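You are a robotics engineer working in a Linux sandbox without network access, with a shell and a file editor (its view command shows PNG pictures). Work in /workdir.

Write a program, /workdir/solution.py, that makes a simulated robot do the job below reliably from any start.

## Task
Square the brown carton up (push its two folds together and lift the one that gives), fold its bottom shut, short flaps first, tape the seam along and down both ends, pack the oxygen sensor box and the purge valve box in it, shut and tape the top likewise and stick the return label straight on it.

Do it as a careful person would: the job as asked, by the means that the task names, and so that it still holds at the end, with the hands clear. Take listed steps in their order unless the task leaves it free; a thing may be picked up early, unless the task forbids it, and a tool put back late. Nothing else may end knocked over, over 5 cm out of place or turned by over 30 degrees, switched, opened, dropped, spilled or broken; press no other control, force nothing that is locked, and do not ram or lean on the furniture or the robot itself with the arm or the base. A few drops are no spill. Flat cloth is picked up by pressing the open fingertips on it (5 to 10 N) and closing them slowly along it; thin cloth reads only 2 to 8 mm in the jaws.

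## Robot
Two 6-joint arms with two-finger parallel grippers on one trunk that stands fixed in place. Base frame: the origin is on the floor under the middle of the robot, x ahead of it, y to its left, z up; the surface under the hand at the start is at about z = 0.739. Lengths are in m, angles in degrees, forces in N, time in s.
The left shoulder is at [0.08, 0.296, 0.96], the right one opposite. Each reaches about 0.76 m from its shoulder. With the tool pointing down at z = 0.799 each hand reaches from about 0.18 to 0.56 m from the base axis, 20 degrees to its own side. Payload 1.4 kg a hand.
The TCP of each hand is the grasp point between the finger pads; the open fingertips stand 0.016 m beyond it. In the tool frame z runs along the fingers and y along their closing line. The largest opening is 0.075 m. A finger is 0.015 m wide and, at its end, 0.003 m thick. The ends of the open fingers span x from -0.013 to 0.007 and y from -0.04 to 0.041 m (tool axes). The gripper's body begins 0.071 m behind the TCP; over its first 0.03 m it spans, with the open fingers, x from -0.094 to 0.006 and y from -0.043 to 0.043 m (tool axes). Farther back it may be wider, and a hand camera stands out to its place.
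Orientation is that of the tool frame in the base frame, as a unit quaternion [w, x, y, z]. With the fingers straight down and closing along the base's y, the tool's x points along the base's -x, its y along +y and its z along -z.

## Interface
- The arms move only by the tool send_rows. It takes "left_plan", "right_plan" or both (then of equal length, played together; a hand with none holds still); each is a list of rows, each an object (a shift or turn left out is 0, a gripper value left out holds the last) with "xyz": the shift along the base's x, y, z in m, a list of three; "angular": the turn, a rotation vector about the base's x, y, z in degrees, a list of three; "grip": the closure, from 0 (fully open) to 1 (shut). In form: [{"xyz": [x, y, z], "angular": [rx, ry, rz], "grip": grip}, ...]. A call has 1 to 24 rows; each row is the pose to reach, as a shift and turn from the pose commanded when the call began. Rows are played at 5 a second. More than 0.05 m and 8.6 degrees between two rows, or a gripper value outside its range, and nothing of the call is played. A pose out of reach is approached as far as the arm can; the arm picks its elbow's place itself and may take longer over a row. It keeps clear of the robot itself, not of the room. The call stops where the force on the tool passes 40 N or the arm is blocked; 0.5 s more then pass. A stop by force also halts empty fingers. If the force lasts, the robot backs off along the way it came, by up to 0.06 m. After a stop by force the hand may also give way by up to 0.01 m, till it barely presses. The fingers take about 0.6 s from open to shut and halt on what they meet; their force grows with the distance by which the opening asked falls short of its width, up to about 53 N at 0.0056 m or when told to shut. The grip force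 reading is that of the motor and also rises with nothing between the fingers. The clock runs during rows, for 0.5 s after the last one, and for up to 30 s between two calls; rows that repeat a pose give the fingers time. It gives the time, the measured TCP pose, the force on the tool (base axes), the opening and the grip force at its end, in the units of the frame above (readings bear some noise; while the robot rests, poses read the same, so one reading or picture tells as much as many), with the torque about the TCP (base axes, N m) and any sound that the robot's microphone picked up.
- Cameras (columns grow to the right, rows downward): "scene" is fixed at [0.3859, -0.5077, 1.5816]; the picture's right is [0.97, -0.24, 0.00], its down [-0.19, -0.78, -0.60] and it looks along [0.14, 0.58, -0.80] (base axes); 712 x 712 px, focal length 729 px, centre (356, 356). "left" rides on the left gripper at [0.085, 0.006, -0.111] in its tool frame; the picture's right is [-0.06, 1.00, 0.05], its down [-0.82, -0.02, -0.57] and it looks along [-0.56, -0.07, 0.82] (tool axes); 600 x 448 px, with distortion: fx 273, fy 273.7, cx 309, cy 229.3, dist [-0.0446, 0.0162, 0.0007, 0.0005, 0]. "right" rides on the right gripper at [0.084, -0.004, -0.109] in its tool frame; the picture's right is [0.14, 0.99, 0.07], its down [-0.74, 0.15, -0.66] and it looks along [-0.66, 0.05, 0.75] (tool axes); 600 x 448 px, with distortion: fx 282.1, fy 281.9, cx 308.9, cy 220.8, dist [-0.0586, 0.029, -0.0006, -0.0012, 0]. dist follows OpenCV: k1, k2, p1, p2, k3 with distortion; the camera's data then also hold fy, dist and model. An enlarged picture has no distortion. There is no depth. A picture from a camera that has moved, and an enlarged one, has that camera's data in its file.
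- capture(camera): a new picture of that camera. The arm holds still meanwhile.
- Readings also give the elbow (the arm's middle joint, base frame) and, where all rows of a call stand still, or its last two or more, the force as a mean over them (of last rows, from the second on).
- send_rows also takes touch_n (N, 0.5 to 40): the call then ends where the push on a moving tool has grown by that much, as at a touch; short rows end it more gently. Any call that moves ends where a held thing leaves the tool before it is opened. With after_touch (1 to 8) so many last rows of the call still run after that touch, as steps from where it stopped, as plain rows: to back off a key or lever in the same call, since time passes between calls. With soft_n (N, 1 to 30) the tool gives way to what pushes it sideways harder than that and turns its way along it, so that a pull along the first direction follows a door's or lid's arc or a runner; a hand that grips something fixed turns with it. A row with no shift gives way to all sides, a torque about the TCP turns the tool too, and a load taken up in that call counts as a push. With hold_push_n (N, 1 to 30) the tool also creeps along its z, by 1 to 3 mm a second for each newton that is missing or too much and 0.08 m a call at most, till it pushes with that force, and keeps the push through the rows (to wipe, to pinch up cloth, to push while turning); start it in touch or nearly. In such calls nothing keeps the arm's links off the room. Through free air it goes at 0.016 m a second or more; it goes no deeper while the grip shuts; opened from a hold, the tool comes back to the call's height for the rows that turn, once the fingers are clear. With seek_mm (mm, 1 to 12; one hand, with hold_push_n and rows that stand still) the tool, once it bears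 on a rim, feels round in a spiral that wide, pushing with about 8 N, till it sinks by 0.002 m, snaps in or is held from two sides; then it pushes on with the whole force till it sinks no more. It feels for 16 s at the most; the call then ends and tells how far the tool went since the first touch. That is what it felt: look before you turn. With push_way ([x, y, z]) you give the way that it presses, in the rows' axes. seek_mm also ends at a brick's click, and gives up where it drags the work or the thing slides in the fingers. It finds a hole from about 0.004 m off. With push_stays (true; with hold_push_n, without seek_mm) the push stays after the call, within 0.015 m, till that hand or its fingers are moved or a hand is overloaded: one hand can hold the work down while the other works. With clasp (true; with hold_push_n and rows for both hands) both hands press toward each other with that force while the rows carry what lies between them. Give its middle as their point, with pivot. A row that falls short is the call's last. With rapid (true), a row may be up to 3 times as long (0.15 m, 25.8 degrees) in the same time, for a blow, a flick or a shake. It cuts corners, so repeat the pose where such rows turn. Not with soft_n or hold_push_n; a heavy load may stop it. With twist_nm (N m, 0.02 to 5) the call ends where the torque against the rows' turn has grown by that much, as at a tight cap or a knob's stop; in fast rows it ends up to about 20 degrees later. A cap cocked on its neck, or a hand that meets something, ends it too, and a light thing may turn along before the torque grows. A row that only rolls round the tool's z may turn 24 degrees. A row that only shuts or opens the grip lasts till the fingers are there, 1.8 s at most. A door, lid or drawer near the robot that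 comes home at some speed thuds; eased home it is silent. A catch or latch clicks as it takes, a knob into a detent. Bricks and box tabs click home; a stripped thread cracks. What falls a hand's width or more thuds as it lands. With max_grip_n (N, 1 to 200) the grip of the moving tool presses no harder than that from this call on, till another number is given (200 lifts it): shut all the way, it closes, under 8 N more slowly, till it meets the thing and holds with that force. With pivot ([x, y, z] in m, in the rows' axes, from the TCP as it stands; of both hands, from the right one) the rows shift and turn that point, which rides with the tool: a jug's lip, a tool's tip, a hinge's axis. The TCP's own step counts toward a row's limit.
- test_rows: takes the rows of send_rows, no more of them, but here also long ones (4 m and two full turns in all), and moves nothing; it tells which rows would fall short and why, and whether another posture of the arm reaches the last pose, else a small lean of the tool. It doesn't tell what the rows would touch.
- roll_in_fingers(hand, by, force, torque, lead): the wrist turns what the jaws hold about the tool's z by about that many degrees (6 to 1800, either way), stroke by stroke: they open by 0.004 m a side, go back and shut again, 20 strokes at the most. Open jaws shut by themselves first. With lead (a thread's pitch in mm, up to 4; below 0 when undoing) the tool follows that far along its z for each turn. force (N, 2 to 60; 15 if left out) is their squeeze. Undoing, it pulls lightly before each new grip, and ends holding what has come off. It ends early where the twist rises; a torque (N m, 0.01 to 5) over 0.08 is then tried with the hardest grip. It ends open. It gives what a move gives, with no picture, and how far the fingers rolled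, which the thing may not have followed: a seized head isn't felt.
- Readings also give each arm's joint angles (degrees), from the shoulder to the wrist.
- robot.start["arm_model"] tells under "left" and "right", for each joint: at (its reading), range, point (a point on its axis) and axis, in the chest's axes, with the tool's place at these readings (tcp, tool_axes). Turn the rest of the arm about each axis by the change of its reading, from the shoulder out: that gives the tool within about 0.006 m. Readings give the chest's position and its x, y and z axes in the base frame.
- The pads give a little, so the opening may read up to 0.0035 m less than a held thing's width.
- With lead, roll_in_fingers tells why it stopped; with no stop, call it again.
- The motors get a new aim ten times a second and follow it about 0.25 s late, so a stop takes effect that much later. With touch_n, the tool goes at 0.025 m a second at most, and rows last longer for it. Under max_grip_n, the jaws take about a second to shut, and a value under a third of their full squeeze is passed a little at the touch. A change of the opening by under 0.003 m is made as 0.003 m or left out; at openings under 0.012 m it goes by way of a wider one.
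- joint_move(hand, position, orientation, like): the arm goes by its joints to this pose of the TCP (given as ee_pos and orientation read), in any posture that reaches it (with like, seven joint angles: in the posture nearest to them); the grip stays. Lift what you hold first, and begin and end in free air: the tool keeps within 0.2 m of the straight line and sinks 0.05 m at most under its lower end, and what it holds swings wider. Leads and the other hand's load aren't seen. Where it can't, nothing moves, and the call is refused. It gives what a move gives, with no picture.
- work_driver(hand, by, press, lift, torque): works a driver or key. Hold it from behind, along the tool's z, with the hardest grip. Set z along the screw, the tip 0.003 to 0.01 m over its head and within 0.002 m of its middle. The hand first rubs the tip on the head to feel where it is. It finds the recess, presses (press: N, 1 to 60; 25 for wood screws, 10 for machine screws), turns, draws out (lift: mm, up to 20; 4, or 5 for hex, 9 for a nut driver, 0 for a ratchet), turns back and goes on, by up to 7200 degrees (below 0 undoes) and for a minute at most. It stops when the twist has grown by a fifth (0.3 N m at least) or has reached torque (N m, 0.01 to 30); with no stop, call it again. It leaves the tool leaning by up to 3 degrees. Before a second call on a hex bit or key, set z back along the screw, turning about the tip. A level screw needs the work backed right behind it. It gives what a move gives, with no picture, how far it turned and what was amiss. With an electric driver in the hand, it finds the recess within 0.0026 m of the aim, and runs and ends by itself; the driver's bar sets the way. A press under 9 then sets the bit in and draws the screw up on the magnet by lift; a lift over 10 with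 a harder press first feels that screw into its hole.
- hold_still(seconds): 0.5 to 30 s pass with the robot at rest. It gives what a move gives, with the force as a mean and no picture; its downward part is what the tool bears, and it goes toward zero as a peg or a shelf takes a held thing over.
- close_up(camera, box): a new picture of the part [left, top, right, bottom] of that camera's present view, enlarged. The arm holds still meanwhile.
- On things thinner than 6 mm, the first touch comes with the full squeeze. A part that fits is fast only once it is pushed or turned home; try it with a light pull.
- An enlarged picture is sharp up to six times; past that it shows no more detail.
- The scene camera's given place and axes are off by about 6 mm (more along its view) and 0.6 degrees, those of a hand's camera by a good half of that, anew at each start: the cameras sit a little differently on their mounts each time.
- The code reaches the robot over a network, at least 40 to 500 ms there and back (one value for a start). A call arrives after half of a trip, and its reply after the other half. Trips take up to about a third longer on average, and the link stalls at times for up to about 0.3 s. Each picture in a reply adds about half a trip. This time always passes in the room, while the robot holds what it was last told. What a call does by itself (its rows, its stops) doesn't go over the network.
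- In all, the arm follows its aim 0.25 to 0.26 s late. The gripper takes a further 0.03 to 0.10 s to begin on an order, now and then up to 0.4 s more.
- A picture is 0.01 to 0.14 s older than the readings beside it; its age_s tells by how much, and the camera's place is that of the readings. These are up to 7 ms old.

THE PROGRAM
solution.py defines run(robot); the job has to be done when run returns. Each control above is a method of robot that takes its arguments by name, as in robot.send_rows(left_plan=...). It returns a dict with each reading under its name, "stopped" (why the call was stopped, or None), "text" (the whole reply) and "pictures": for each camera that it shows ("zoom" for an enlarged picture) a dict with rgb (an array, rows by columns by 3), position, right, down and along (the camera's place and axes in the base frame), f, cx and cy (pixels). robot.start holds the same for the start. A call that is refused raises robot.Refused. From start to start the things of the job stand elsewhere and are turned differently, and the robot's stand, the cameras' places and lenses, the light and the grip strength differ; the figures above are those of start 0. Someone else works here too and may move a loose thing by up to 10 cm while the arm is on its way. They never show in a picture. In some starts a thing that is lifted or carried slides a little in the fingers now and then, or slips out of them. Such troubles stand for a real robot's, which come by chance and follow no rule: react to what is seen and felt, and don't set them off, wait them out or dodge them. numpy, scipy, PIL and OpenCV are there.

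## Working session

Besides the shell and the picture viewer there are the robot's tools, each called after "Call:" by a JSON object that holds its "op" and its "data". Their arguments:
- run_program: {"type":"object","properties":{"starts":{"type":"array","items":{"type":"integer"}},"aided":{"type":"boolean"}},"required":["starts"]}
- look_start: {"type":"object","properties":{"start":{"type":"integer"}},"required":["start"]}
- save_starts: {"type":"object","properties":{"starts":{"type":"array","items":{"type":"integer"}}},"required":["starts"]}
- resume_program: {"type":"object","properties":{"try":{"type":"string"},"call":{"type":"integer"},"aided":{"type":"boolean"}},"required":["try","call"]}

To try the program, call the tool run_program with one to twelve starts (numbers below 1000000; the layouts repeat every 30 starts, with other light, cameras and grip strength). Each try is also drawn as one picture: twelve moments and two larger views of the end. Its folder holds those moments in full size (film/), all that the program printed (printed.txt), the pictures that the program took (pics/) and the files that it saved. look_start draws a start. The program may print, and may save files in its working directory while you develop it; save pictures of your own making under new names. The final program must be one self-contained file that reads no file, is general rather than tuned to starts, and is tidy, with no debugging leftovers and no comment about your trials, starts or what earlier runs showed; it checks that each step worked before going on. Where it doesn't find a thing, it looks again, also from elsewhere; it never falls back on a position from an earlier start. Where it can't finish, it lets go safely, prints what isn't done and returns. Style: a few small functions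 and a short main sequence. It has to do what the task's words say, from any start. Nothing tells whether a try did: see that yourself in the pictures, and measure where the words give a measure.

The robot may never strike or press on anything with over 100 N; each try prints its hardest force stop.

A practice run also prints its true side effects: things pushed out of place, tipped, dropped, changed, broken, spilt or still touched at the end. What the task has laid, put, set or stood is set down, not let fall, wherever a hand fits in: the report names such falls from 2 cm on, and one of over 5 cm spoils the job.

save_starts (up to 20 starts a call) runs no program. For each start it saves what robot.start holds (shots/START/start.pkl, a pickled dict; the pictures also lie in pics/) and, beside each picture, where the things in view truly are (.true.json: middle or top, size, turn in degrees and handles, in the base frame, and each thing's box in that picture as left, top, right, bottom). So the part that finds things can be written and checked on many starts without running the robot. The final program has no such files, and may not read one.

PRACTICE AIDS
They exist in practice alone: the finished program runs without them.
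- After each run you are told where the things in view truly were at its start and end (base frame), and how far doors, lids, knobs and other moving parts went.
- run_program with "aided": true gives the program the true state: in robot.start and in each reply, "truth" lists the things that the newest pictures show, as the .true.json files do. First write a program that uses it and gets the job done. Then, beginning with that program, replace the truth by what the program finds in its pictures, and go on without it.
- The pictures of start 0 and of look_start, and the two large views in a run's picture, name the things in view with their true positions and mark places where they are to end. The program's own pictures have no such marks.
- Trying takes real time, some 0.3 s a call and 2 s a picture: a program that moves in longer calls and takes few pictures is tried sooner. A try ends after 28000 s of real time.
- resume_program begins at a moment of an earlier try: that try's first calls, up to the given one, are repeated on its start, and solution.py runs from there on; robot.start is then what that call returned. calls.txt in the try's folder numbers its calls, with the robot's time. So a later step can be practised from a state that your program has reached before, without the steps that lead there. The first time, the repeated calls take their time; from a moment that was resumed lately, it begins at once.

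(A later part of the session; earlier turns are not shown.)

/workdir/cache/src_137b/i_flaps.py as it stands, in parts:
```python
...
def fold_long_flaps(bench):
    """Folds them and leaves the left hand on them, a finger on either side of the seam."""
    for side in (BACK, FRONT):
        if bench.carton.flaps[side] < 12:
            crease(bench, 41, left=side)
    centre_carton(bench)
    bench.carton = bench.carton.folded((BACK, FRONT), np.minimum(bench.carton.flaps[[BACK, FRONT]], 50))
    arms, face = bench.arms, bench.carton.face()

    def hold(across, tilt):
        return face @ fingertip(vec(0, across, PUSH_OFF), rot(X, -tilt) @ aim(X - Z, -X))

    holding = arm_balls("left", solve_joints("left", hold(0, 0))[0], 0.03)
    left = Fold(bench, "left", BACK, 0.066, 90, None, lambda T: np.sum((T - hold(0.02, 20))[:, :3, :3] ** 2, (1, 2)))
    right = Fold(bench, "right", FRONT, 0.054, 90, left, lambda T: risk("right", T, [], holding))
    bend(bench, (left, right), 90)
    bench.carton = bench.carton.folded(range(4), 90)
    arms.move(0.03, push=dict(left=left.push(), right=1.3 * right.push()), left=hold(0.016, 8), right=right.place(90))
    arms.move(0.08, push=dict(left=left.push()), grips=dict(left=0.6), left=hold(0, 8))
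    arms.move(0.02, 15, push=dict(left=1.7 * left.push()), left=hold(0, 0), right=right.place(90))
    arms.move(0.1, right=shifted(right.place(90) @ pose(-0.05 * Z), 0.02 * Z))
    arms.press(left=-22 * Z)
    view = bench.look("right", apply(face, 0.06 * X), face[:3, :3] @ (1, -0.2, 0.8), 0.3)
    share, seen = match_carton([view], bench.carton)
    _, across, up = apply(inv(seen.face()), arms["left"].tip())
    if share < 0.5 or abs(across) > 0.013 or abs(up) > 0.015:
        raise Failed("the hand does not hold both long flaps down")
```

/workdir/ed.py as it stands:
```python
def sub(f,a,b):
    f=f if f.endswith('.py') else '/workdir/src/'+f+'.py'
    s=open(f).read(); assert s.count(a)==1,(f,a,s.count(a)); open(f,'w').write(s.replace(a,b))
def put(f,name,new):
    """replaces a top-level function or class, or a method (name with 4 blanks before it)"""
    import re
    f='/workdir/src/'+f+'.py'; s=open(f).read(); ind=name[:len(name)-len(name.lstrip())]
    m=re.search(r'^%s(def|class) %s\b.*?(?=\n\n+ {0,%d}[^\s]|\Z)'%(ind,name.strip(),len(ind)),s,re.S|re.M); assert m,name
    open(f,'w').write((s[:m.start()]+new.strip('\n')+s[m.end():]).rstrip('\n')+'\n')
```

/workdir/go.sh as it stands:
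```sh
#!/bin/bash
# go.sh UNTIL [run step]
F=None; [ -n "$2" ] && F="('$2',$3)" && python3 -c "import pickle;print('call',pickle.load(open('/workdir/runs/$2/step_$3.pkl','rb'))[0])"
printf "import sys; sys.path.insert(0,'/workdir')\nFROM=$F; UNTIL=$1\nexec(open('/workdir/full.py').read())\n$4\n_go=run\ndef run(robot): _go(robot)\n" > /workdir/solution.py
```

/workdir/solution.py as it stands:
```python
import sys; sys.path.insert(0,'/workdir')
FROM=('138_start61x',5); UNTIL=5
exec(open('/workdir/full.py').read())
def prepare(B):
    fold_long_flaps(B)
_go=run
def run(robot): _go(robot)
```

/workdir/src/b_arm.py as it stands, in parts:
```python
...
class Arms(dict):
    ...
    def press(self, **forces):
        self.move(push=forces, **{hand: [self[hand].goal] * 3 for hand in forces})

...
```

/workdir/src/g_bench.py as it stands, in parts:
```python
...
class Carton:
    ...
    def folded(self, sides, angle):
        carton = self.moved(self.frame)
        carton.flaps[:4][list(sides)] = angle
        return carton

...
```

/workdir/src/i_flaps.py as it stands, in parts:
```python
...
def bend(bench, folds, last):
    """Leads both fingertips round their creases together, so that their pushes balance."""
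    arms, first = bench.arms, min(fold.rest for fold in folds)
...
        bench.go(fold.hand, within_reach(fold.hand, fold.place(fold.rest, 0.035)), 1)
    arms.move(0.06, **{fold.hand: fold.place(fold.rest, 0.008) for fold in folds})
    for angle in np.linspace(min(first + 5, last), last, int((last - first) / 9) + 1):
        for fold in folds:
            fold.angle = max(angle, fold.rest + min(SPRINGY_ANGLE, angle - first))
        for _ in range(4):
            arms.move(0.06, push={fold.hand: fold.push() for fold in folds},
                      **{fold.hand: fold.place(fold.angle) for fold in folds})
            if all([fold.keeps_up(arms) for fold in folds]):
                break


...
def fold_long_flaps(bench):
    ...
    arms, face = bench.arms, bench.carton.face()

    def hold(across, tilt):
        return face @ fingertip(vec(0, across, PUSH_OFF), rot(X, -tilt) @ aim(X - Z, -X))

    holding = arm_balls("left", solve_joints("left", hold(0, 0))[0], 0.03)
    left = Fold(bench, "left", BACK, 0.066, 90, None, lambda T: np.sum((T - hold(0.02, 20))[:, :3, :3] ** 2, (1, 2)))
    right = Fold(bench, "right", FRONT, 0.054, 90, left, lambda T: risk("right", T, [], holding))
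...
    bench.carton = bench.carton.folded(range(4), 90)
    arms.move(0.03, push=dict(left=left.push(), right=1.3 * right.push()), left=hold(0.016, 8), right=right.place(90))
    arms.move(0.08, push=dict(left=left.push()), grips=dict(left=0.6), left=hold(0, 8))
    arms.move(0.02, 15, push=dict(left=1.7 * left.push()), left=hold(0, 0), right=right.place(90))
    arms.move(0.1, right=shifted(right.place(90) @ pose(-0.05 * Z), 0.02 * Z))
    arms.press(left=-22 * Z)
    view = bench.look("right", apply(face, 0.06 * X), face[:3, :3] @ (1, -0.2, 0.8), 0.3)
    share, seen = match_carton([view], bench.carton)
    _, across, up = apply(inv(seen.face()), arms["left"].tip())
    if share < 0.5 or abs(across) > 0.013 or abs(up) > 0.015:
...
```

```bash
cd /workdir && grep -E "fold_long|!" runs/145_start61/trace.txt | cut -c1-140 | head -22; python3 tmp/pen.py 145_start61 long left
```

```text
0[264] . bend:117<fold_long_flaps:164 off -2 0 -1, 0 0 -1 op 88 fl 51 95 26 96 | 0 -1 0 F 8 -3 2 ; 0 0 1 F 0 0 1 
0[265] . bend:122<fold_long_flaps:164 off -5 -3 -1, 0 0 -1 op 88 fl 55 95 27 96 | -2 -2 -2 F 5 -2 2 ; 0 -1 -3 F 1 0 2 
0[266] . bend:122<fold_long_flaps:164 off -7 -4 -1, 0 0 -1 op 88 fl 67 95 35 96 | -1 -1 -4 F 6 -1 2 ; -1 -1 -5 F -2 -2 2 
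0[267] . bend:122<fold_long_flaps:164 off -11 -7 -1, 0 0 -1 op 88 fl 80 95 40 96 | 2 1 -5 F 0 4 1 ; -4 -3 -9 F -2 -1 4 
0[268] . bend:122<fold_long_flaps:164 off -18 -13 -1, 0 0 -1 op 88 fl 89 95 44 96 | 2 2 -4 F 9 0 5 ; -5 -4 -13 F 0 -1 4 
0[269] . bend:122<fold_long_flaps:164 off -48 -35 -1, 0 0 3 op 88 fl 86 95 27 96 | -7 4 -16 F 2 0 1 ; -5 -4 -14 F 0 -2 4 
0[270] . bend:122<fold_long_flaps:164 off -49 -36 -1, 0 0 3 op 88 fl 89 95 26 96 | -3 8 -16 F 5 -1 5 ; -6 -5 -16 F 1 -1 4 
0[271] . bend:122<fold_long_flaps:164 off -47 -35 -1, 0 0 3 op 88 fl 90 95 26 96 | 0 10 -6 F 3 1 7 ; -5 -4 -10 F -1 -3 10 
0[272] . fold_long_flaps:166 off -47 -34 -1, 0 0 3 op 88 fl 90 95 26 96 | 3 13 -6 F 2 0 6 ; -5 -4 -10 F -2 -2 8 
0[273] . fold_long_flaps:167 off -53 -39 -1, 0 0 3 op 88 fl 90 95 26 96 | 21 27 -6 F 6 2 7 ; -6 -5 -12 F -2 -3 8 
0[274] . fold_long_flaps:168 off -62 -49 -1, 0 0 3 op 88 fl 83 95 26 96 | 13 17 -5 F 4 2 10 ; -2 -1 -5 F -1 0 0 
0[275] . fold_long_flaps:169 off -66 -55 -1, 0 0 4 op 88 fl 52 95 26 96 | 9 12 -5 F 4 1 9 ; 0 1 1 F 1 2 -1 
0[276] . fold_long_flaps:170 off -66 -55 -1, 0 0 4 op 88 fl 52 95 26 96 | 4 12 -9 F 4 0 22 ; -1 1 1 F 0 1 -1 
0[279] ! Traceback (most recent call last):
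    fold_long_flaps(B)
  File "/workdir/src/i_flaps.py", line 175, in fold_long_flaps
264 0
    [ 26   3 -67  -8] [ 0.49 -0.65  0.59  0.  ]
    [ 27   3 -64  -2] [ 0.5  -0.62  0.61  1.02]
    [ 35   3 -60  -2] [ 0.56 -0.5   0.66  2.77]
    [ 40   3 -53  -2] [ 0.6  -0.43  0.68  4.31]
    [ 44   3 -45  -2] [ 0.62 -0.38  0.69  5.25]
    [ 27   6 -14  -2] [ 0.44 -0.61  0.66  5.26]
    [26  6 -2 -1] [ 0.43 -0.65  0.63  5.22]
    [26  7 -2  0] [ 0.44 -0.64  0.62  5.2 ]
```

```bash
cd /workdir && python3 - <<'E'
from ed import *
sub('i_flaps','''    bend(bench, (left, right), 90)
    bench.carton = bench.carton.folded(range(4), 90)
''','''    folds = sorted((left, right), key=lambda fold: fold.rest)
    if folds[1].rest > folds[0].rest + 14:  # the pushes would not balance: the lower flap goes first and is held
        bend(bench, folds[1:], 90)
        arms.press(**{folds.pop().hand: -18 * Z})
    bend(bench, folds, 90)
    bench.carton = bench.carton.folded(range(4), 90)
''')
sub('i_flaps','''    for fold in folds:
        bench.go(fold.hand, within_reach''','''    for fold in sorted(folds, key=lambda fold: fold.hand):
        bench.go(fold.hand, within_reach''')
E
./go.sh 5 138_start61x 5 "def prepare(B):\n    fold_long_flaps(B)"
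```

```text
call 261
```

Call:
{"op": "resume_program", "data": {"try": "138_start61", "call": 261, "aided": true}}

```text
start 61: the program ran to its end; ended at 797 s after 29 calls; force stops 0; side effects: none; picture: runs/146_start61/film.png
truly, at the start (base frame, m): brown carton middle [0.448, -0.204, 0.736], turned -108.0 degrees; oxygen sensor box middle [0.381, 0.157, 0.751], turned 94.0 degrees; brown carton inside top [0.405, -0.19, 0.822], turned -108.0 degrees; purge valve box middle [0.447, 0.035, 0.754], turned 77.0 degrees; return label middle [0.584, 0.048, 0.809], turned -129.0 degrees; brown carton front bottom flap middle [0.359, -0.175, 0.736], turned to 0.0 degrees (shut 90.0, open 0.0); brown carton left bottom flap middle [0.373, -0.143, 0.742], turned to 0.0 degrees (shut 90.0, open 0.0); brown carton left wall middle [0.459, -0.17, 0.742], turned to 2.0 degrees (shut 90.0, open 0.0); brown carton back bottom flap middle [0.307, -0.337, 0.745], turned to 0.0 degrees (shut 90.0, open 0.0); brown carton back wall middle [0.397, -0.365, 0.745], turned to 178.0 degrees (shut 90.0, open 0.0); brown carton left top flap middle [0.544, -0.197, 0.742], turned to 0.0 degrees (shut 90.0, open 0.0); brown carton front top flap middle [0.537, -0.232, 0.736], turned to 0.0 degrees (shut 90.0, open 0.0); brown carton back top flap middle [0.486, -0.394, 0.745], turned to 0.0 degrees (shut 90.0, open 0.0); leaflet middle [0.689, -0.309, 0.866], turned -103.0 degrees; label feeder middle [0.604, 0.032, 0.771], turned -129.0 degrees; red tape gun middle [0.388, -0.58, 0.763], turned 33.0 degrees
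truly, at the end (base frame, m): brown carton middle [0.383, -0.125, 0.87], turned -55.0 degrees; oxygen sensor box middle [0.417, 0.201, 0.751], turned 170.0 degrees; brown carton inside top [0.453, -0.075, 0.915], turned -55.0 degrees; return label middle [0.584, 0.048, 0.809], turned -129.0 degrees; brown carton front bottom flap middle [0.411, -0.105, 0.947], turned to 53.4 degrees (shut 90.0, open 0.0); brown carton right bottom flap middle [0.502, -0.141, 0.913], turned to 94.9 degrees (shut 90.0, open 0.0); brown carton right wall middle [0.526, -0.176, 0.87], turned to 87.9 degrees (shut 90.0, open 0.0); brown carton front top flap middle [0.382, -0.125, 0.776], turned to -0.6 degrees (shut 90.0, open 0.0); brown carton right top flap middle [0.526, -0.176, 0.78], turned to 0.0 degrees (shut 90.0, open 0.0); brown carton back bottom flap middle [0.5, -0.049, 0.948], turned to 50.6 degrees (shut 90.0, open 0.0); brown carton left bottom flap middle [0.408, -0.014, 0.912], turned to 96.0 degrees (shut 90.0, open 0.0); brown carton left wall middle [0.385, 0.022, 0.87], turned to 87.9 degrees (shut 90.0, open 0.0); red tape gun middle [0.311, -0.728, 0.763], turned 9.0 degrees; leaflet middle [0.689, -0.309, 0.866], turned -103.0 degrees
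truly, parts that move: brown carton front bottom flap turns from 90 (shut) to 0 (open) degrees: 0 at the start, 0 to 90.4 on the way, 53.4 at the end; brown carton left bottom flap turns from 90 (shut) to 0 (open) degrees: 0 at the start, 0 to 96.1 on the way, 96 at the end; brown carton left wall turns from 90 (shut) to 0 (open) degrees: 2 at the start, 2 to 87.9 on the way, 87.9 at the end; brown carton back bottom flap turns from 90 (shut) to 0 (open) degrees: 0 at the start, 0 to 90.4 on the way, 50.6 at the end; brown carton back wall turns from 90 (shut) to 0 (open) degrees: 178 at the start, 92.1 to 178 on the way, 92.1 at the end; brown carton left top flap turns from 90 (shut) to 0 (open) degrees: 0 at the start, 0 to 0 on the way, -0 at the end; brown carton front top flap turns from 90 (shut) to 0 (open) degrees: 0 at the start, -1.2 to 0.7 on the way, -0.6 at the end; brown carton back top flap turns from 90 (shut) to 0 (open) degrees: 0 at the start, 0 to 2.5 on the way, 1.8 at the end
calls 290 60 s real
```

```bash
cd /workdir && grep -E "fold_long|!" runs/146_start61/trace.txt | cut -c1-140 | head -24
```

```text
0[263] . bend:117<fold_long_flaps:166 off -2 0 -1, 0 0 -1 op 88 fl 51 95 26 96 | 0 0 0 F 0 3 -2 ; 0 -1 2 F 0 -1 1 
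0[264] . bend:122<fold_long_flaps:166 off -2 0 -1, 0 0 -1 op 88 fl 52 95 26 96 | 0 0 0 F 0 3 -2 ; -1 -1 -3 F -1 0 1 
0[265] . bend:122<fold_long_flaps:166 off -1 0 -1, 0 0 -1 op 88 fl 60 95 26 96 | 0 0 0 F -1 2 -3 ; -1 -1 -3 F 0 -1 4 
0[266] . bend:122<fold_long_flaps:166 off -1 0 -1, 0 0 -1 op 88 fl 72 95 26 96 | 0 0 0 F -1 2 -2 ; -2 -2 -5 F -1 -1 4 
0[267] . bend:122<fold_long_flaps:166 off -1 0 -1, 0 0 -1 op 88 fl 84 95 26 96 | 0 0 0 F 0 2 -1 ; -3 -3 -7 F 0 0 4 
0[268] . bend:122<fold_long_flaps:166 off 0 1 -1, 0 0 -1 op 88 fl 90 95 26 96 | 0 0 0 F 0 2 -1 ; -3 -2 -4 F 1 -1 8 
0[269] . fold_long_flaps:167 off 0 1 -1, 0 0 -1 op 88 fl 90 95 26 96 | 0 0 0 F -1 3 -2 ; -5 -2 -10 F 0 -1 18 
0[271] . bend:117<fold_long_flaps:168 off 0 1 -1, 0 0 -1 op 88 fl 90 95 26 96 | -1 0 1 F 9 -4 2 ; -5 -2 -10 F 0 -2 17 
0[272] . bend:122<fold_long_flaps:168 off 0 1 -1, 0 0 -1 op 88 fl 90 95 29 96 | 1 0 1 F 8 -2 2 ; -6 -2 -10 F 1 -1 18 
0[273] . bend:122<fold_long_flaps:168 off 0 1 -1, 0 0 -1 op 88 fl 90 95 40 96 | 0 0 -2 F 7 -1 4 ; -6 -2 -10 F -1 0 19 
0[274] . bend:122<fold_long_flaps:168 off 0 1 -1, 0 0 -1 op 88 fl 90 95 52 96 | -1 0 -4 F 7 -1 5 ; -6 -2 -10 F -1 -2 18 
0[275] . bend:122<fold_long_flaps:168 off 0 1 -1, 0 0 -1 op 88 fl 90 95 58 96 | 1 1 -2 F 5 1 6 ; -6 -2 -10 F 0 -2 18 
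0[276] . bend:122<fold_long_flaps:168 off 0 1 -1, 0 0 -1 op 88 fl 90 95 68 96 | 1 1 -2 F 2 3 4 ; -6 -2 -10 F -1 -1 19 
0[277] . bend:122<fold_long_flaps:168 off 0 1 -1, 0 0 -1 op 88 fl 90 95 76 96 | 2 2 0 F 4 0 5 ; -6 -2 -10 F 0 -2 18 
0[278] . bend:122<fold_long_flaps:168 off 0 1 -1, 0 0 -1 op 88 fl 90 95 88 96 | 2 1 -1 F 4 -1 6 ; -6 -2 -10 F 0 -1 18 
0[279] . fold_long_flaps:170 off 1 1 -1, 0 0 -1 op 88 fl 90 95 90 96 | -3 1 -4 F 2 0 6 ; -2 -2 -4 F -1 -2 9 
0[280] . fold_long_flaps:171 off 1 2 -1, 0 0 -1 op 88 fl 90 95 90 96 | -2 1 -2 F 2 -2 5 ; -2 -2 -4 F 1 -1 8 
0[281] . fold_long_flaps:172 off 0 1 -1, 0 0 -1 op 88 fl 90 95 90 96 | -3 0 -4 F 4 -2 9 ; -2 -1 -4 F -1 -1 -1 
0[282] . fold_long_flaps:173 off 0 1 -1, 0 0 -1 op 88 fl 90 95 90 96 | -3 0 -4 F 2 -1 8 ; -2 0 -1 F 1 2 -2 
0[283] . fold_long_flaps:174 off 0 1 -1, 0 0 -1 op 88 fl 90 95 90 96 | -6 0 -9 F 1 0 22 ; -2 0 -2 F 0 1 -2 
```

```bash
cd /workdir && python3 - <<'E'
from ed import *
sub('i_flaps','''    folds = sorted((left, right), key=lambda fold: fold.rest)
    if folds[1].rest > folds[0].rest + 14:  # the pushes would not balance: the lower flap goes first and is held
        bend(bench, folds[1:], 90)
        arms.press(**{folds.pop().hand: -18 * Z})
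''','''    folds, lower = [left, right], left if left.rest > right.rest else right
    if abs(left.rest - right.rest) > 14:  # the pushes would not balance, so the lower flap goes first and is held
        bend(bench, [lower], 90)
        arms.press(**{lower.hand: -18 * Z})
        folds.remove(lower)
''')
sub('i_flaps','''    for fold in sorted(folds, key=lambda fold: fold.hand):
''','''    for fold in folds:
''')
E
rm -rf runs/138_start61x; ./go.sh 13
```

```text
(no output)
```

Call:
{"op": "run_program", "data": {"starts": [62,66,67,68,72,75,76,78,79], "aided": true}}

```text
start 62: the program ran to its end; ended at 1501 s after 659 calls; force stops 0; side effects: none; picture: runs/147_start62/film.png
truly, at the start (base frame, m): brown carton middle [0.426, -0.157, 0.732], turned -49.0 degrees; oxygen sensor box middle [0.313, 0.187, 0.749], turned -132.0 degrees; brown carton inside top [0.392, -0.187, 0.819], turned -49.0 degrees; purge valve box middle [0.474, 0.08, 0.752], turned 61.0 degrees; return label middle [0.586, 0.07, 0.806], turned -68.0 degrees; brown carton left bottom flap middle [0.335, -0.19, 0.739], turned to 0.0 degrees (shut 90.0, open 0.0); brown carton left wall middle [0.403, -0.131, 0.739], turned to 2.0 degrees (shut 90.0, open 0.0); brown carton front bottom flap middle [0.355, -0.219, 0.732], turned to 0.0 degrees (shut 90.0, open 0.0); brown carton left top flap middle [0.471, -0.072, 0.739], turned to 0.0 degrees (shut 90.0, open 0.0); brown carton front top flap middle [0.497, -0.096, 0.732], turned to 0.0 degrees (shut 90.0, open 0.0); label feeder middle [0.61, 0.08, 0.768], turned -68.0 degrees; brown carton back bottom flap middle [0.466, -0.347, 0.742], turned to 0.0 degrees (shut 90.0, open 0.0); brown carton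 back wall middle [0.537, -0.286, 0.742], turned to 178.0 degrees (shut 90.0, open 0.0); brown carton right bottom flap middle [0.492, -0.371, 0.735], turned to -0.0 degrees (shut 90.0, open 0.0); brown carton back top flap middle [0.608, -0.225, 0.742], turned to 0.0 degrees (shut 90.0, open 0.0)
truly, at the end (base frame, m): brown carton middle [0.44, -0.065, 0.783], turned -57.0 degrees; return label middle [0.401, -0.087, 0.835], turned -148.0 degrees; brown carton right top flap middle [0.41, -0.181, 0.826], turned to 94.3 degrees (shut 90.0, open 0.0); brown carton back top flap middle [0.333, -0.139, 0.833], turned to 90.3 degrees (shut 90.0, open 0.0); brown carton right wall middle [0.434, -0.216, 0.783], turned to 88.5 degrees (shut 90.0, open 0.0); brown carton back wall middle [0.297, -0.163, 0.783], turned to 91.5 degrees (shut 90.0, open 0.0); brown carton front top flap middle [0.404, -0.088, 0.833], turned to 90.5 degrees (shut 90.0, open 0.0); red tape gun middle [0.46, -0.596, 0.759], turned 51.0 degrees; brown carton left top flap middle [0.327, -0.047, 0.824], turned to 97.7 degrees (shut 90.0, open 0.0)
truly, parts that move: brown carton left bottom flap turns from 90 (shut) to 0 (open) degrees: 0 at the start, -0.8 to 162.1 on the way, 92.7 at the end; brown carton left wall turns from 90 (shut) to 0 (open) degrees: 2 at the start, 2 to 135 on the way, 88.5 at the end; brown carton front bottom flap turns from 90 (shut) to 0 (open) degrees: 0 at the start, -1.1 to 90.5 on the way, 90 at the end; brown carton left top flap turns from 90 (shut) to 0 (open) degrees: 0 at the start, -1.2 to 162.8 on the way, 97.7 at the end; brown carton front top flap turns from 90 (shut) to 0 (open) degrees: 0 at the start, -50 to 90.6 on the way, 90.5 at the end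; brown carton back bottom flap turns from 90 (shut) to 0 (open) degrees: 0 at the start, -4.9 to 90.5 on the way, 90 at the end; brown carton back wall turns from 90 (shut) to 0 (open) degrees: 178 at the start, 45 to 178 on the way, 91.5 at the end; brown carton right bottom flap turns from 90 (shut) to 0 (open) degrees: -0 at the start, -0.1 to 155.5 on the way, 89.7 at the end
7[346] Trouble: stopped in row 3 (left hand): the held thing left the tool
8[388] Trouble: stopped in row 14 (left hand): the held thing left the tool
calls 659 1662 s real

start 66: the program ran to its end; ended at 635 s after 259 calls; force stops 0; side effects: none; picture: runs/147_start66/film.png
truly, at the start (base frame, m): brown carton middle [0.445, -0.18, 0.737], turned -89.0 degrees; oxygen sensor box middle [0.47, 0.035, 0.752], turned 164.0 degrees; brown carton inside top [0.401, -0.181, 0.823], turned -89.0 degrees; purge valve box middle [0.451, 0.14, 0.755], turned 26.0 degrees; return label middle [0.641, 0.036, 0.81], turned -82.0 degrees; brown carton left bottom flap middle [0.355, -0.147, 0.744], turned to 0.0 degrees (shut 90.0, open 0.0); brown carton front bottom flap middle [0.352, -0.182, 0.737], turned to 0.0 degrees (shut 90.0, open 0.0); brown carton left wall middle [0.444, -0.145, 0.744], turned to 2.0 degrees (shut 90.0, open 0.0); brown carton back bottom flap middle [0.356, -0.352, 0.746], turned to 0.0 degrees (shut 90.0, open 0.0); brown carton right bottom flap middle [0.361, -0.387, 0.74], turned to -0.0 degrees (shut 90.0, open 0.0); brown carton back wall middle [0.45, -0.35, 0.746], turned to 178.0 degrees (shut 90.0, open 0.0); brown carton left top flap middle [0.534, -0.143, 0.744], turned to 0.0 degrees (shut 90.0, open 0.0); brown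 carton right wall middle [0.451, -0.385, 0.74], turned to 2.0 degrees (shut 90.0, open 0.0); brown carton front top flap middle [0.539, -0.178, 0.737], turned to 0.0 degrees (shut 90.0, open 0.0); label feeder middle [0.667, 0.04, 0.772], turned -82.0 degrees; brown carton back top flap middle [0.543, -0.347, 0.746], turned to 0.0 degrees (shut 90.0, open 0.0)
truly, at the end (base frame, m): brown carton middle [0.512, -0.338, 0.737], turned -177.0 degrees; brown carton inside top [0.51, -0.293, 0.823], turned -177.0 degrees; return label middle [0.641, 0.036, 0.81], turned -82.0 degrees; brown carton back wall middle [0.353, -0.345, 0.8], turned to 159.6 degrees (shut 90.0, open 0.0); brown carton back top flap middle [0.358, -0.439, 0.8], turned to -0.2 degrees (shut 90.0, open 0.0); brown carton right top flap middle [0.317, -0.437, 0.767], turned to 0.9 degrees (shut 90.0, open 0.0); brown carton right wall middle [0.312, -0.347, 0.766], turned to 20.4 degrees (shut 90.0, open 0.0); brown carton back bottom flap middle [0.349, -0.252, 0.8], turned to -0.7 degrees (shut 90.0, open 0.0); brown carton right bottom flap middle [0.308, -0.257, 0.766], turned to -0.6 degrees (shut 90.0, open 0.0); brown carton left top flap middle [0.558, -0.426, 0.77], turned to -0.6 degrees (shut 90.0, open 0.0); brown carton left wall middle [0.553, -0.336, 0.77], turned to 20.4 degrees (shut 90.0, open 0.0); brown carton front top flap middle [0.517, -0.432, 0.738], turned to 1.2 degrees (shut 90.0, open 0.0); red tape gun middle [0.417, -0.643, 0.764], turned 25.0 degrees; brown carton left bottom flap middle [0.551, -0.246, 0.773], turned to -4.4 degrees (shut 90.0, open 0.0); brown carton front bottom flap middle [0.508, -0.244, 0.737], turned to -0.0 degrees (shut 90.0, open 0.0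)
truly, parts that move: brown carton left bottom flap turns from 90 (shut) to 0 (open) degrees: 0 at the start, -4.5 to 0.3 on the way, -4.4 at the end; brown carton front bottom flap turns from 90 (shut) to 0 (open) degrees: 0 at the start, -0.1 to 2.5 on the way, -0 at the end; brown carton left wall turns from 90 (shut) to 0 (open) degrees: 2 at the start, 2 to 135 on the way, 20.4 at the end; brown carton back bottom flap turns from 90 (shut) to 0 (open) degrees: 0 at the start, -1.3 to 1.5 on the way, -0.7 at the end; brown carton right bottom flap turns from 90 (shut) to 0 (open) degrees: -0 at the start, -2.5 to 0.6 on the way, -0.6 at the end; brown carton back wall turns from 90 (shut) to 0 (open) degrees: 178 at the start, 45 to 178 on the way, 159.6 at the end; brown carton left top flap turns from 90 (shut) to 0 (open) degrees: 0 at the start, -0.6 to 0.9 on the way, -0.6 at the end; brown carton right wall turns from 90 (shut) to 0 (open) degrees: 2 at the start, 2 to 135 on the way, 20.4 at the end
2[87] Trouble: stopped in row 17 (right hand): the arm was blocked (arm near
2[142] Trouble: stopped in row 17 (right hand): the held thing left the tool
2[183] Trouble: out of reach
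2[218] Trouble: out of reach
2[248] Trouble: out of reach
2[259] Stopped: a step went wrong five times. Not done: squaring the carton u
calls 259 644 s real

start 67: the program ran to its end; ended at 1467 s after 623 calls; force stops 0; side effects: none; picture: runs/147_start67/film.png
truly, at the start (base frame, m): brown carton middle [0.489, -0.193, 0.751], turned -66.0 degrees; oxygen sensor box middle [0.453, 0.028, 0.768], turned 77.0 degrees; brown carton inside top [0.448, -0.211, 0.838], turned -66.0 degrees; purge valve box middle [0.466, 0.194, 0.771], turned -139.0 degrees; return label middle [0.629, 0.07, 0.825], turned -112.0 degrees; brown carton left bottom flap middle [0.392, -0.198, 0.758], turned to 0.0 degrees (shut 90.0, open 0.0); brown carton front bottom flap middle [0.403, -0.232, 0.751], turned to 0.0 degrees (shut 90.0, open 0.0); brown carton left wall middle [0.474, -0.161, 0.758], turned to 2.0 degrees (shut 90.0, open 0.0); brown carton left top flap middle [0.556, -0.124, 0.758], turned to 0.0 degrees (shut 90.0, open 0.0); brown carton front top flap middle [0.574, -0.155, 0.751], turned to 0.0 degrees (shut 90.0, open 0.0); brown carton back bottom flap middle [0.473, -0.387, 0.761], turned to 0.0 degrees (shut 90.0, open 0.0); brown carton back wall middle [0.558, -0.348, 0.761], turned to 178.0 degrees (shut 90.0, open 0.0); brown carton back top flap middle [0.644, -0.31, 0.761], turned to 0.0 degrees (shut 90.0, open 0.0)
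truly, at the end (base frame, m): brown carton middle [0.483, -0.012, 0.802], turned -53.0 degrees; return label middle [0.451, -0.04, 0.855], turned -143.0 degrees; brown carton right top flap middle [0.461, -0.13, 0.846], turned to 93.4 degrees (shut 90.0, open 0.0); brown carton back top flap middle [0.381, -0.094, 0.852], turned to 90.3 degrees (shut 90.0, open 0.0); brown carton back wall middle [0.346, -0.12, 0.802], turned to 91.6 degrees (shut 90.0, open 0.0); brown carton right wall middle [0.487, -0.164, 0.802], turned to 88.4 degrees (shut 90.0, open 0.0); brown carton front top flap middle [0.448, -0.038, 0.852], turned to 90.5 degrees (shut 90.0, open 0.0); brown carton left top flap middle [0.368, -0.002, 0.844], turned to 96.7 degrees (shut 90.0, open 0.0); red tape gun middle [0.598, -0.56, 0.778], turned -15.0 degrees; brown carton left wall middle [0.342, 0.032, 0.802], turned to 88.4 degrees (shut 90.0, open 0.0)
truly, parts that move: brown carton left bottom flap turns from 90 (shut) to 0 (open) degrees: 0 at the start, 0 to 161 on the way, 92.3 at the end; brown carton front bottom flap turns from 90 (shut) to 0 (open) degrees: 0 at the start, -0.8 to 90.5 on the way, 90 at the end; brown carton left wall turns from 90 (shut) to 0 (open) degrees: 2 at the start, 2 to 135 on the way, 88.4 at the end; brown carton left top flap turns from 90 (shut) to 0 (open) degrees: 0 at the start, 0 to 161.3 on the way, 96.7 at the end; brown carton front top flap turns from 90 (shut) to 0 (open) degrees: 0 at the start, -53.6 to 90.5 on the way, 90.5 at the end; brown carton back bottom flap turns from 90 (shut) to 0 (open) degrees: 0 at the start, -3.7 to 90.5 on the way, 90 at the end; brown carton back wall turns from 90 (shut) to 0 (open) degrees: 178 at the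 start, 45 to 178 on the way, 91.6 at the end; brown carton back top flap turns from 90 (shut) to 0 (open) degrees: 0 at the start, -50.9 to 90.4 on the way, 90.3 at the end
12[589] Trouble: stopped in row 3 (right hand): the held thing left the tool
calls 623 1591 s real

start 68: the program ran to its end; ended at 1510 s after 650 calls; force stops 0; side effects: none; picture: runs/147_start68/film.png
truly, at the start (base frame, m): brown carton middle [0.373, -0.16, 0.745], turned -93.0 degrees; oxygen sensor box middle [0.559, 0.071, 0.762], turned 167.0 degrees; brown carton inside top [0.329, -0.158, 0.831], turned -93.0 degrees; purge valve box middle [0.414, 0.102, 0.765], turned -1.0 degrees; return label middle [0.573, -0.036, 0.818], turned -115.0 degrees; brown carton front bottom flap middle [0.28, -0.155, 0.745], turned to 0.0 degrees (shut 90.0, open 0.0); brown carton left bottom flap middle [0.285, -0.12, 0.752], turned to 0.0 degrees (shut 90.0, open 0.0); brown carton left wall middle [0.375, -0.125, 0.752], turned to 2.0 degrees (shut 90.0, open 0.0); brown carton back bottom flap middle [0.271, -0.325, 0.754], turned to 0.0 degrees (shut 90.0, open 0.0); brown carton back wall middle [0.364, -0.33, 0.754], turned to 178.0 degrees (shut 90.0, open 0.0); brown carton front top flap middle [0.467, -0.165, 0.745], turned to 0.0 degrees (shut 90.0, open 0.0); brown carton left top flap middle [0.465, -0.13, 0.752], turned to 0.0 degrees (shut 90.0, open 0.0); brown carton back top flap middle [0.458, -0.335, 0.754], turned to 0.0 degrees (shut 90.0, open 0.0); label feeder middle [0.597, -0.047, 0.78], turned -115.0 degrees
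truly, at the end (base frame, m): brown carton middle [0.472, -0.06, 0.795], turned -59.0 degrees; return label middle [0.437, -0.087, 0.848], turned -149.0 degrees; brown carton right top flap middle [0.439, -0.174, 0.839], turned to 93.5 degrees (shut 90.0, open 0.0); brown carton back top flap middle [0.363, -0.13, 0.846], turned to 90.3 degrees (shut 90.0, open 0.0); brown carton back wall middle [0.326, -0.153, 0.795], turned to 91.2 degrees (shut 90.0, open 0.0); brown carton right wall middle [0.462, -0.21, 0.795], turned to 88.8 degrees (shut 90.0, open 0.0); red tape gun middle [0.43, -0.654, 0.772], turned 40.0 degrees; brown carton front top flap middle [0.435, -0.082, 0.846], turned to 90.4 degrees (shut 90.0, open 0.0); brown carton left top flap middle [0.359, -0.039, 0.839], turned to 94.3 degrees (shut 90.0, open 0.0)
truly, parts that move: brown carton front bottom flap turns from 90 (shut) to 0 (open) degrees: 0 at the start, -2.5 to 90.6 on the way, 90 at the end; brown carton left bottom flap turns from 90 (shut) to 0 (open) degrees: 0 at the start, -0.3 to 163.4 on the way, 93.6 at the end; brown carton left wall turns from 90 (shut) to 0 (open) degrees: 2 at the start, 2 to 135 on the way, 88.8 at the end; brown carton back bottom flap turns from 90 (shut) to 0 (open) degrees: 0 at the start, -4.3 to 90.5 on the way, 90 at the end; brown carton back wall turns from 90 (shut) to 0 (open) degrees: 178 at the start, 45 to 178 on the way, 91.2 at the end; brown carton front top flap turns from 90 (shut) to 0 (open) degrees: 0 at the start, -50.2 to 90.6 on the way, 90.4 at the end; brown carton left top flap turns from 90 (shut) to 0 (open) degrees: 0 at the start, 0 to 156.8 on the way, 94.3 at the end; brown carton back top flap turns from 90 (shut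) to 0 (open) degrees: 0 at the start, -51.6 to 90.5 on the way, 90.3 at the end
10[492] Trouble: the hand does not hold both long flaps down
calls 650 1708 s real

start 72: the program ran to its end; ended at 1324 s after 589 calls; force stops 0; side effects: none; picture: runs/147_start72/film.png
truly, at the start (base frame, m): brown carton middle [0.463, -0.114, 0.745], turned -104.0 degrees; oxygen sensor box middle [0.356, 0.121, 0.762], turned 65.0 degrees; brown carton inside top [0.42, -0.103, 0.832], turned -104.0 degrees; purge valve box middle [0.338, 0.24, 0.765], turned -164.0 degrees; return label middle [0.56, 0.15, 0.819], turned -88.0 degrees; brown carton back bottom flap middle [0.332, -0.257, 0.755], turned to 0.0 degrees (shut 90.0, open 0.0); brown carton front bottom flap middle [0.372, -0.092, 0.745], turned to 0.0 degrees (shut 90.0, open 0.0); brown carton left bottom flap middle [0.384, -0.058, 0.752], turned to 0.0 degrees (shut 90.0, open 0.0); label feeder middle [0.586, 0.151, 0.781], turned -88.0 degrees; brown carton right bottom flap middle [0.328, -0.292, 0.748], turned to -0.0 degrees (shut 90.0, open 0.0); brown carton back wall middle [0.423, -0.279, 0.755], turned to 178.0 degrees (shut 90.0, open 0.0); brown carton left wall middle [0.472, -0.08, 0.752], turned to 2.0 degrees (shut 90.0, open 0.0); brown carton right wall middle [0.415, -0.313, 0.748], turned to 2.0 degrees (shut 90.0, open 0.0); brown carton back top flap middle [0.514, -0.301, 0.755], turned to 0.0 degrees (shut 90.0, open 0.0); brown carton front top flap middle [0.555, -0.136, 0.745], turned to 0.0 degrees (shut 90.0, open 0.0); brown carton left top flap middle [0.559, -0.101, 0.752], turned to 0.0 degrees (shut 90.0, open 0.0)
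truly, at the end (base frame, m): brown carton middle [0.487, -0.04, 0.796], turned -57.0 degrees; return label middle [0.454, -0.069, 0.848], turned -146.0 degrees; brown carton right top flap middle [0.458, -0.157, 0.841], turned to 92.6 degrees (shut 90.0, open 0.0); brown carton back top flap middle [0.381, -0.116, 0.846], turned to 90.2 degrees (shut 90.0, open 0.0); brown carton back wall middle [0.345, -0.14, 0.796], turned to 92.0 degrees (shut 90.0, open 0.0); brown carton right wall middle [0.483, -0.192, 0.796], turned to 88.0 degrees (shut 90.0, open 0.0); red tape gun middle [0.488, -0.527, 0.772], turned -39.0 degrees; brown carton front top flap middle [0.451, -0.064, 0.846], turned to 90.4 degrees (shut 90.0, open 0.0); brown carton left top flap middle [0.374, -0.023, 0.838], turned to 95.7 degrees (shut 90.0, open 0.0); label feeder middle [0.586, 0.151, 0.781], turned -88.0 degrees
truly, parts that move: brown carton back bottom flap turns from 90 (shut) to 0 (open) degrees: 0 at the start, -4.8 to 90.4 on the way, 90 at the end; brown carton front bottom flap turns from 90 (shut) to 0 (open) degrees: 0 at the start, -2.9 to 90.4 on the way, 90 at the end; brown carton left bottom flap turns from 90 (shut) to 0 (open) degrees: 0 at the start, 0 to 161.2 on the way, 91.5 at the end; brown carton right bottom flap turns from 90 (shut) to 0 (open) degrees: -0 at the start, -0 to 154.5 on the way, 89.7 at the end; brown carton back wall turns from 90 (shut) to 0 (open) degrees: 178 at the start, 45 to 178 on the way, 92 at the end; brown carton left wall turns from 90 (shut) to 0 (open) degrees: 2 at the start, 2 to 135 on the way, 88 at the end; brown carton right wall turns from 90 (shut) to 0 (open) degrees: 2 at the start, 2 to 135 on the way, 88 at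 the end; brown carton back top flap turns from 90 (shut) to 0 (open) degrees: 0 at the start, -51 to 90.4 on the way, 90.2 at the end
calls 589 1476 s real

start 75: the program ran to its end; ended at 1483 s after 604 calls; force stops 0; side effects: none; picture: runs/147_start75/film.png
truly, at the start (base frame, m): brown carton middle [0.438, -0.138, 0.736], turned -101.0 degrees; oxygen sensor box middle [0.516, 0.062, 0.752], turned -79.0 degrees; brown carton inside top [0.394, -0.129, 0.822], turned -101.0 degrees; purge valve box middle [0.51, 0.274, 0.755], turned -134.0 degrees; return label middle [0.66, 0.144, 0.809], turned -92.0 degrees; brown carton left bottom flap middle [0.357, -0.086, 0.742], turned to 0.0 degrees (shut 90.0, open 0.0); brown carton front bottom flap middle [0.346, -0.119, 0.736], turned to 0.0 degrees (shut 90.0, open 0.0); brown carton back bottom flap middle [0.313, -0.286, 0.745], turned to 0.0 degrees (shut 90.0, open 0.0); brown carton left wall middle [0.445, -0.103, 0.742], turned to 2.0 degrees (shut 90.0, open 0.0); brown carton right bottom flap middle [0.31, -0.321, 0.739], turned to -0.0 degrees (shut 90.0, open 0.0); brown carton back wall middle [0.405, -0.304, 0.745], turned to 178.0 degrees (shut 90.0, open 0.0); brown carton right wall middle [0.398, -0.339, 0.739], turned to 2.0 degrees (shut 90.0, open 0.0); brown carton left top flap middle [0.533, -0.121, 0.742], turned to 0.0 degrees (shut 90.0, open 0.0); brown carton front top flap middle [0.53, -0.156, 0.736], turned to 0.0 degrees (shut 90.0, open 0.0); brown carton back top flap middle [0.497, -0.323, 0.745], turned to 0.0 degrees (shut 90.0, open 0.0); brown carton right top flap middle [0.487, -0.356, 0.739], turned to -0.0 degrees (shut 90.0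, open 0.0)
truly, at the end (base frame, m): brown carton middle [0.49, -0.026, 0.786], turned -53.0 degrees; return label middle [0.457, -0.057, 0.838], turned -143.0 degrees; brown carton back top flap middle [0.387, -0.107, 0.837], turned to 90.4 degrees (shut 90.0, open 0.0); brown carton right top flap middle [0.468, -0.143, 0.83], turned to 94.4 degrees (shut 90.0, open 0.0); brown carton back wall middle [0.352, -0.133, 0.786], turned to 90.9 degrees (shut 90.0, open 0.0); red tape gun middle [0.486, -0.572, 0.763], turned 53.0 degrees; brown carton right wall middle [0.494, -0.177, 0.786], turned to 89.1 degrees (shut 90.0, open 0.0); brown carton front top flap middle [0.455, -0.052, 0.836], turned to 90.5 degrees (shut 90.0, open 0.0); brown carton left top flap middle [0.374, -0.016, 0.828], turned to 96.4 degrees (shut 90.0, open 0.0)
truly, parts that move: brown carton left bottom flap turns from 90 (shut) to 0 (open) degrees: 0 at the start, 0 to 163.6 on the way, 93.6 at the end; brown carton front bottom flap turns from 90 (shut) to 0 (open) degrees: 0 at the start, -2.6 to 90.6 on the way, 90 at the end; brown carton back bottom flap turns from 90 (shut) to 0 (open) degrees: 0 at the start, -5 to 90.6 on the way, 90 at the end; brown carton left wall turns from 90 (shut) to 0 (open) degrees: 2 at the start, 2 to 135 on the way, 89.1 at the end; brown carton right bottom flap turns from 90 (shut) to 0 (open) degrees: -0 at the start, -0.1 to 155.9 on the way, 89.7 at the end; brown carton back wall turns from 90 (shut) to 0 (open) degrees: 178 at the start, 45 to 178 on the way, 90.9 at the end; brown carton right wall turns from 90 (shut) to 0 (open) degrees: 2 at the start, 2 to 135 on the way, 89.1 at the end; brown carton left top flap turns from 90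 (shut) to 0 (open) degrees: 0 at the start, 0 to 160.1 on the way, 96.4 at the end
calls 604 1665 s real

start 76: the program ran to its end; ended at 1701 s after 643 calls; force stops 0; side effects: none; picture: runs/147_start76/film.png
truly, at the start (base frame, m): brown carton middle [0.414, -0.117, 0.745], turned -79.0 degrees; oxygen sensor box middle [0.334, 0.272, 0.76], turned 105.0 degrees; brown carton inside top [0.37, -0.125, 0.832], turned -79.0 degrees; purge valve box middle [0.339, 0.112, 0.763], turned -79.0 degrees; return label middle [0.539, 0.187, 0.819], turned -70.0 degrees; brown carton left bottom flap middle [0.319, -0.099, 0.752], turned to 0.0 degrees (shut 90.0, open 0.0); brown carton front bottom flap middle [0.322, -0.134, 0.745], turned to 0.0 degrees (shut 90.0, open 0.0); brown carton left wall middle [0.408, -0.082, 0.752], turned to 2.0 degrees (shut 90.0, open 0.0); brown carton back bottom flap middle [0.353, -0.301, 0.755], turned to 0.0 degrees (shut 90.0, open 0.0); brown carton left top flap middle [0.496, -0.066, 0.752], turned to 0.0 degrees (shut 90.0, open 0.0); brown carton front top flap middle [0.506, -0.099, 0.745], turned to 0.0 degrees (shut 90.0, open 0.0); brown carton back wall middle [0.446, -0.284, 0.755], turned to 178.0 degrees (shut 90.0, open 0.0); brown carton right bottom flap middle [0.364, -0.335, 0.748], turned to -0.0 degrees (shut 90.0, open 0.0); brown carton right wall middle [0.452, -0.318, 0.748], turned to 2.0 degrees (shut 90.0, open 0.0); brown carton back top flap middle [0.538, -0.266, 0.755], turned to 0.0 degrees (shut 90.0, open 0.0); brown carton right top flap middle [0.541, -0.301, 0.748], turned to -0.0 degrees (shut 90.0, open 0.0)
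truly, at the end (base frame, m): brown carton middle [0.483, -0.038, 0.796], turned -57.0 degrees; return label middle [0.447, -0.065, 0.848], turned -147.0 degrees; brown carton right top flap middle [0.453, -0.154, 0.84], turned to 93.4 degrees (shut 90.0, open 0.0); brown carton back top flap middle [0.377, -0.114, 0.846], turned to 90.2 degrees (shut 90.0, open 0.0); red tape gun middle [0.49, -0.52, 0.772], turned 54.0 degrees; brown carton back wall middle [0.341, -0.137, 0.796], turned to 92.2 degrees (shut 90.0, open 0.0); brown carton right wall middle [0.478, -0.19, 0.796], turned to 87.8 degrees (shut 90.0, open 0.0); brown carton front top flap middle [0.447, -0.061, 0.846], turned to 90.4 degrees (shut 90.0, open 0.0); label feeder middle [0.563, 0.196, 0.781], turned -70.0 degrees; brown carton left top flap middle [0.371, -0.02, 0.839], turned to 95.1 degrees (shut 90.0, open 0.0); brown carton left wall middle [0.346, 0.015, 0.796], turned to 87.8 degrees (shut 90.0, open 0.0)
truly, parts that move: brown carton left bottom flap turns from 90 (shut) to 0 (open) degrees: 0 at the start, -0.3 to 161.3 on the way, 91.5 at the end; brown carton front bottom flap turns from 90 (shut) to 0 (open) degrees: 0 at the start, -3.1 to 90.4 on the way, 90 at the end; brown carton left wall turns from 90 (shut) to 0 (open) degrees: 2 at the start, 2 to 135 on the way, 87.8 at the end; brown carton back bottom flap turns from 90 (shut) to 0 (open) degrees: 0 at the start, -4.9 to 90.4 on the way, 90 at the end; brown carton left top flap turns from 90 (shut) to 0 (open) degrees: 0 at the start, -0.2 to 158.6 on the way, 95.1 at the end; brown carton front top flap turns from 90 (shut) to 0 (open) degrees: 0 at the start, -50.7 to 90.4 on the way, 90.4 at the end; brown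 carton back wall turns from 90 (shut) to 0 (open) degrees: 178 at the start, 45 to 178 on the way, 92.2 at the end; brown carton right bottom flap turns from 90 (shut) to 0 (open) degrees: -0 at the start, -0 to 157 on the way, 89.7 at the end
7[336] Trouble: stopped in row 7 (left hand): the held thing left the tool
calls 643 1813 s real

start 78: the program ran to its end; ended at 1715 s after 740 calls; force stops 0; side effects: none; picture: runs/147_start78/film.png
truly, at the start (base frame, m): brown carton middle [0.405, -0.146, 0.739], turned -97.0 degrees; oxygen sensor box middle [0.511, 0.16, 0.754], turned -89.0 degrees; brown carton inside top [0.361, -0.141, 0.826], turned -97.0 degrees; purge valve box middle [0.424, 0.205, 0.757], turned -94.0 degrees; return label middle [0.633, 0.066, 0.812], turned -65.0 degrees; brown carton front bottom flap middle [0.312, -0.135, 0.739], turned to 0.0 degrees (shut 90.0, open 0.0); brown carton left bottom flap middle [0.32, -0.1, 0.746], turned to 0.0 degrees (shut 90.0, open 0.0); brown carton left wall middle [0.409, -0.111, 0.746], turned to 2.0 degrees (shut 90.0, open 0.0); brown carton back bottom flap middle [0.292, -0.303, 0.749], turned to 0.0 degrees (shut 90.0, open 0.0); brown carton back wall middle [0.385, -0.315, 0.749], turned to 178.0 degrees (shut 90.0, open 0.0); brown carton left top flap middle [0.499, -0.122, 0.746], turned to 0.0 degrees (shut 90.0, open 0.0); brown carton front top flap middle [0.498, -0.157, 0.739], turned to 0.0 degrees (shut 90.0, open 0.0); brown carton right bottom flap middle [0.291, -0.339, 0.742], turned to -0.0 degrees (shut 90.0, open 0.0); brown carton right wall middle [0.38, -0.35, 0.742], turned to 2.0 degrees (shut 90.0, open 0.0); brown carton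 back top flap middle [0.478, -0.326, 0.749], turned to 0.0 degrees (shut 90.0, open 0.0); brown carton right top flap middle [0.47, -0.36, 0.742], turned to -0.0 degrees (shut 90.0, open 0.0)
truly, at the end (base frame, m): brown carton middle [0.478, -0.05, 0.789], turned -58.0 degrees; return label middle [0.438, -0.073, 0.842], turned -147.0 degrees; brown carton back top flap middle [0.371, -0.125, 0.84], turned to 90.3 degrees (shut 90.0, open 0.0); brown carton right top flap middle [0.448, -0.167, 0.833], turned to 94.2 degrees (shut 90.0, open 0.0); brown carton back wall middle [0.335, -0.148, 0.79], turned to 92.1 degrees (shut 90.0, open 0.0); brown carton right wall middle [0.472, -0.202, 0.79], turned to 87.9 degrees (shut 90.0, open 0.0); red tape gun middle [0.479, -0.562, 0.766], turned 30.0 degrees; brown carton front top flap middle [0.442, -0.073, 0.84], turned to 90.4 degrees (shut 90.0, open 0.0); brown carton left top flap middle [0.365, -0.032, 0.832], turned to 96.3 degrees (shut 90.0, open 0.0)
truly, parts that move: brown carton front bottom flap turns from 90 (shut) to 0 (open) degrees: 0 at the start, -3.4 to 90.4 on the way, 90 at the end; brown carton left bottom flap turns from 90 (shut) to 0 (open) degrees: 0 at the start, 0 to 160.3 on the way, 91.8 at the end; brown carton left wall turns from 90 (shut) to 0 (open) degrees: 2 at the start, 2 to 135 on the way, 87.9 at the end; brown carton back bottom flap turns from 90 (shut) to 0 (open) degrees: 0 at the start, -4.3 to 90.4 on the way, 90 at the end; brown carton back wall turns from 90 (shut) to 0 (open) degrees: 178 at the start, 45 to 178 on the way, 92.1 at the end; brown carton left top flap turns from 90 (shut) to 0 (open) degrees: 0 at the start, 0 to 160.2 on the way, 96.3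 at the end; brown carton front top flap turns from 90 (shut) to 0 (open) degrees: 0 at the start, -50.4 to 90.4 on the way, 90.4 at the end; brown carton right bottom flap turns from 90 (shut) to 0 (open) degrees: -0 at the start, -0 to 155.2 on the way, 89.7 at the end
5[220] Trouble: out of reach
5[334] Trouble: the seam is not taped from end to end
calls 740 1933 s real

start 79: the program ran to its end; ended at 1537 s after 681 calls; force stops 0; side effects: none; picture: runs/147_start79/film.png
truly, at the start (base frame, m): brown carton middle [0.497, -0.099, 0.738], turned -108.0 degrees; oxygen sensor box middle [0.369, 0.163, 0.753], turned -83.0 degrees; brown carton inside top [0.455, -0.084, 0.825], turned -108.0 degrees; purge valve box middle [0.498, 0.159, 0.756], turned -30.0 degrees; return label middle [0.617, 0.115, 0.812], turned -90.0 degrees; brown carton back bottom flap middle [0.354, -0.23, 0.748], turned to 0.0 degrees (shut 90.0, open 0.0); brown carton right bottom flap middle [0.347, -0.265, 0.741], turned to -0.0 degrees (shut 90.0, open 0.0); brown carton back wall middle [0.443, -0.26, 0.748], turned to 178.0 degrees (shut 90.0, open 0.0); brown carton front bottom flap middle [0.408, -0.069, 0.738], turned to 0.0 degrees (shut 90.0, open 0.0); brown carton right wall middle [0.432, -0.293, 0.741], turned to 2.0 degrees (shut 90.0, open 0.0); brown carton left bottom flap middle [0.423, -0.037, 0.745], turned to 0.0 degrees (shut 90.0, open 0.0); brown carton left wall middle [0.508, -0.065, 0.745], turned to 2.0 degrees (shut 90.0, open 0.0); brown carton back top flap middle [0.532, -0.29, 0.748], turned to 0.0 degrees (shut 90.0, open 0.0); brown carton right top flap middle [0.518, -0.322, 0.741], turned to -0.0 degrees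 (shut 90.0, open 0.0); brown carton front top flap middle [0.586, -0.128, 0.738], turned to 0.0 degrees (shut 90.0, open 0.0); brown carton left top flap middle [0.594, -0.094, 0.745], turned to 0.0 degrees (shut 90.0, open 0.0)
truly, at the end (base frame, m): brown carton middle [0.484, -0.04, 0.789], turned -56.0 degrees; return label middle [0.452, -0.07, 0.841], turned -145.0 degrees; brown carton right top flap middle [0.457, -0.156, 0.834], turned to 92.6 degrees (shut 90.0, open 0.0); brown carton back top flap middle [0.378, -0.117, 0.839], turned to 90.3 degrees (shut 90.0, open 0.0); brown carton back wall middle [0.343, -0.141, 0.789], turned to 91.4 degrees (shut 90.0, open 0.0); brown carton right wall middle [0.482, -0.192, 0.789], turned to 88.6 degrees (shut 90.0, open 0.0); red tape gun middle [0.543, -0.552, 0.765], turned 22.0 degrees; brown carton front top flap middle [0.448, -0.065, 0.839], turned to 90.4 degrees (shut 90.0, open 0.0); brown carton left top flap middle [0.37, -0.025, 0.833], turned to 93.7 degrees (shut 90.0, open 0.0)
truly, parts that move: brown carton back bottom flap turns from 90 (shut) to 0 (open) degrees: 0 at the start, -4.5 to 90.4 on the way, 90 at the end; brown carton right bottom flap turns from 90 (shut) to 0 (open) degrees: -0 at the start, -0 to 151.6 on the way, 89.7 at the end; brown carton back wall turns from 90 (shut) to 0 (open) degrees: 178 at the start, 45 to 178 on the way, 91.4 at the end; brown carton front bottom flap turns from 90 (shut) to 0 (open) degrees: 0 at the start, -2.8 to 90.5 on the way, 90 at the end; brown carton right wall turns from 90 (shut) to 0 (open) degrees: 2 at the start, 2 to 135 on the way, 88.6 at the end; brown carton left bottom flap turns from 90 (shut) to 0 (open) degrees: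 0 at the start, 0 to 160.6 on the way, 91.6 at the end; brown carton left wall turns from 90 (shut) to 0 (open) degrees: 2 at the start, 2 to 135 on the way, 88.6 at the end; brown carton back top flap turns from 90 (shut) to 0 (open) degrees: 0 at the start, -50.1 to 90.4 on the way, 90.3 at the end
5[263] Trouble: the seam is not taped from end to end
calls 681 1724 s real
```

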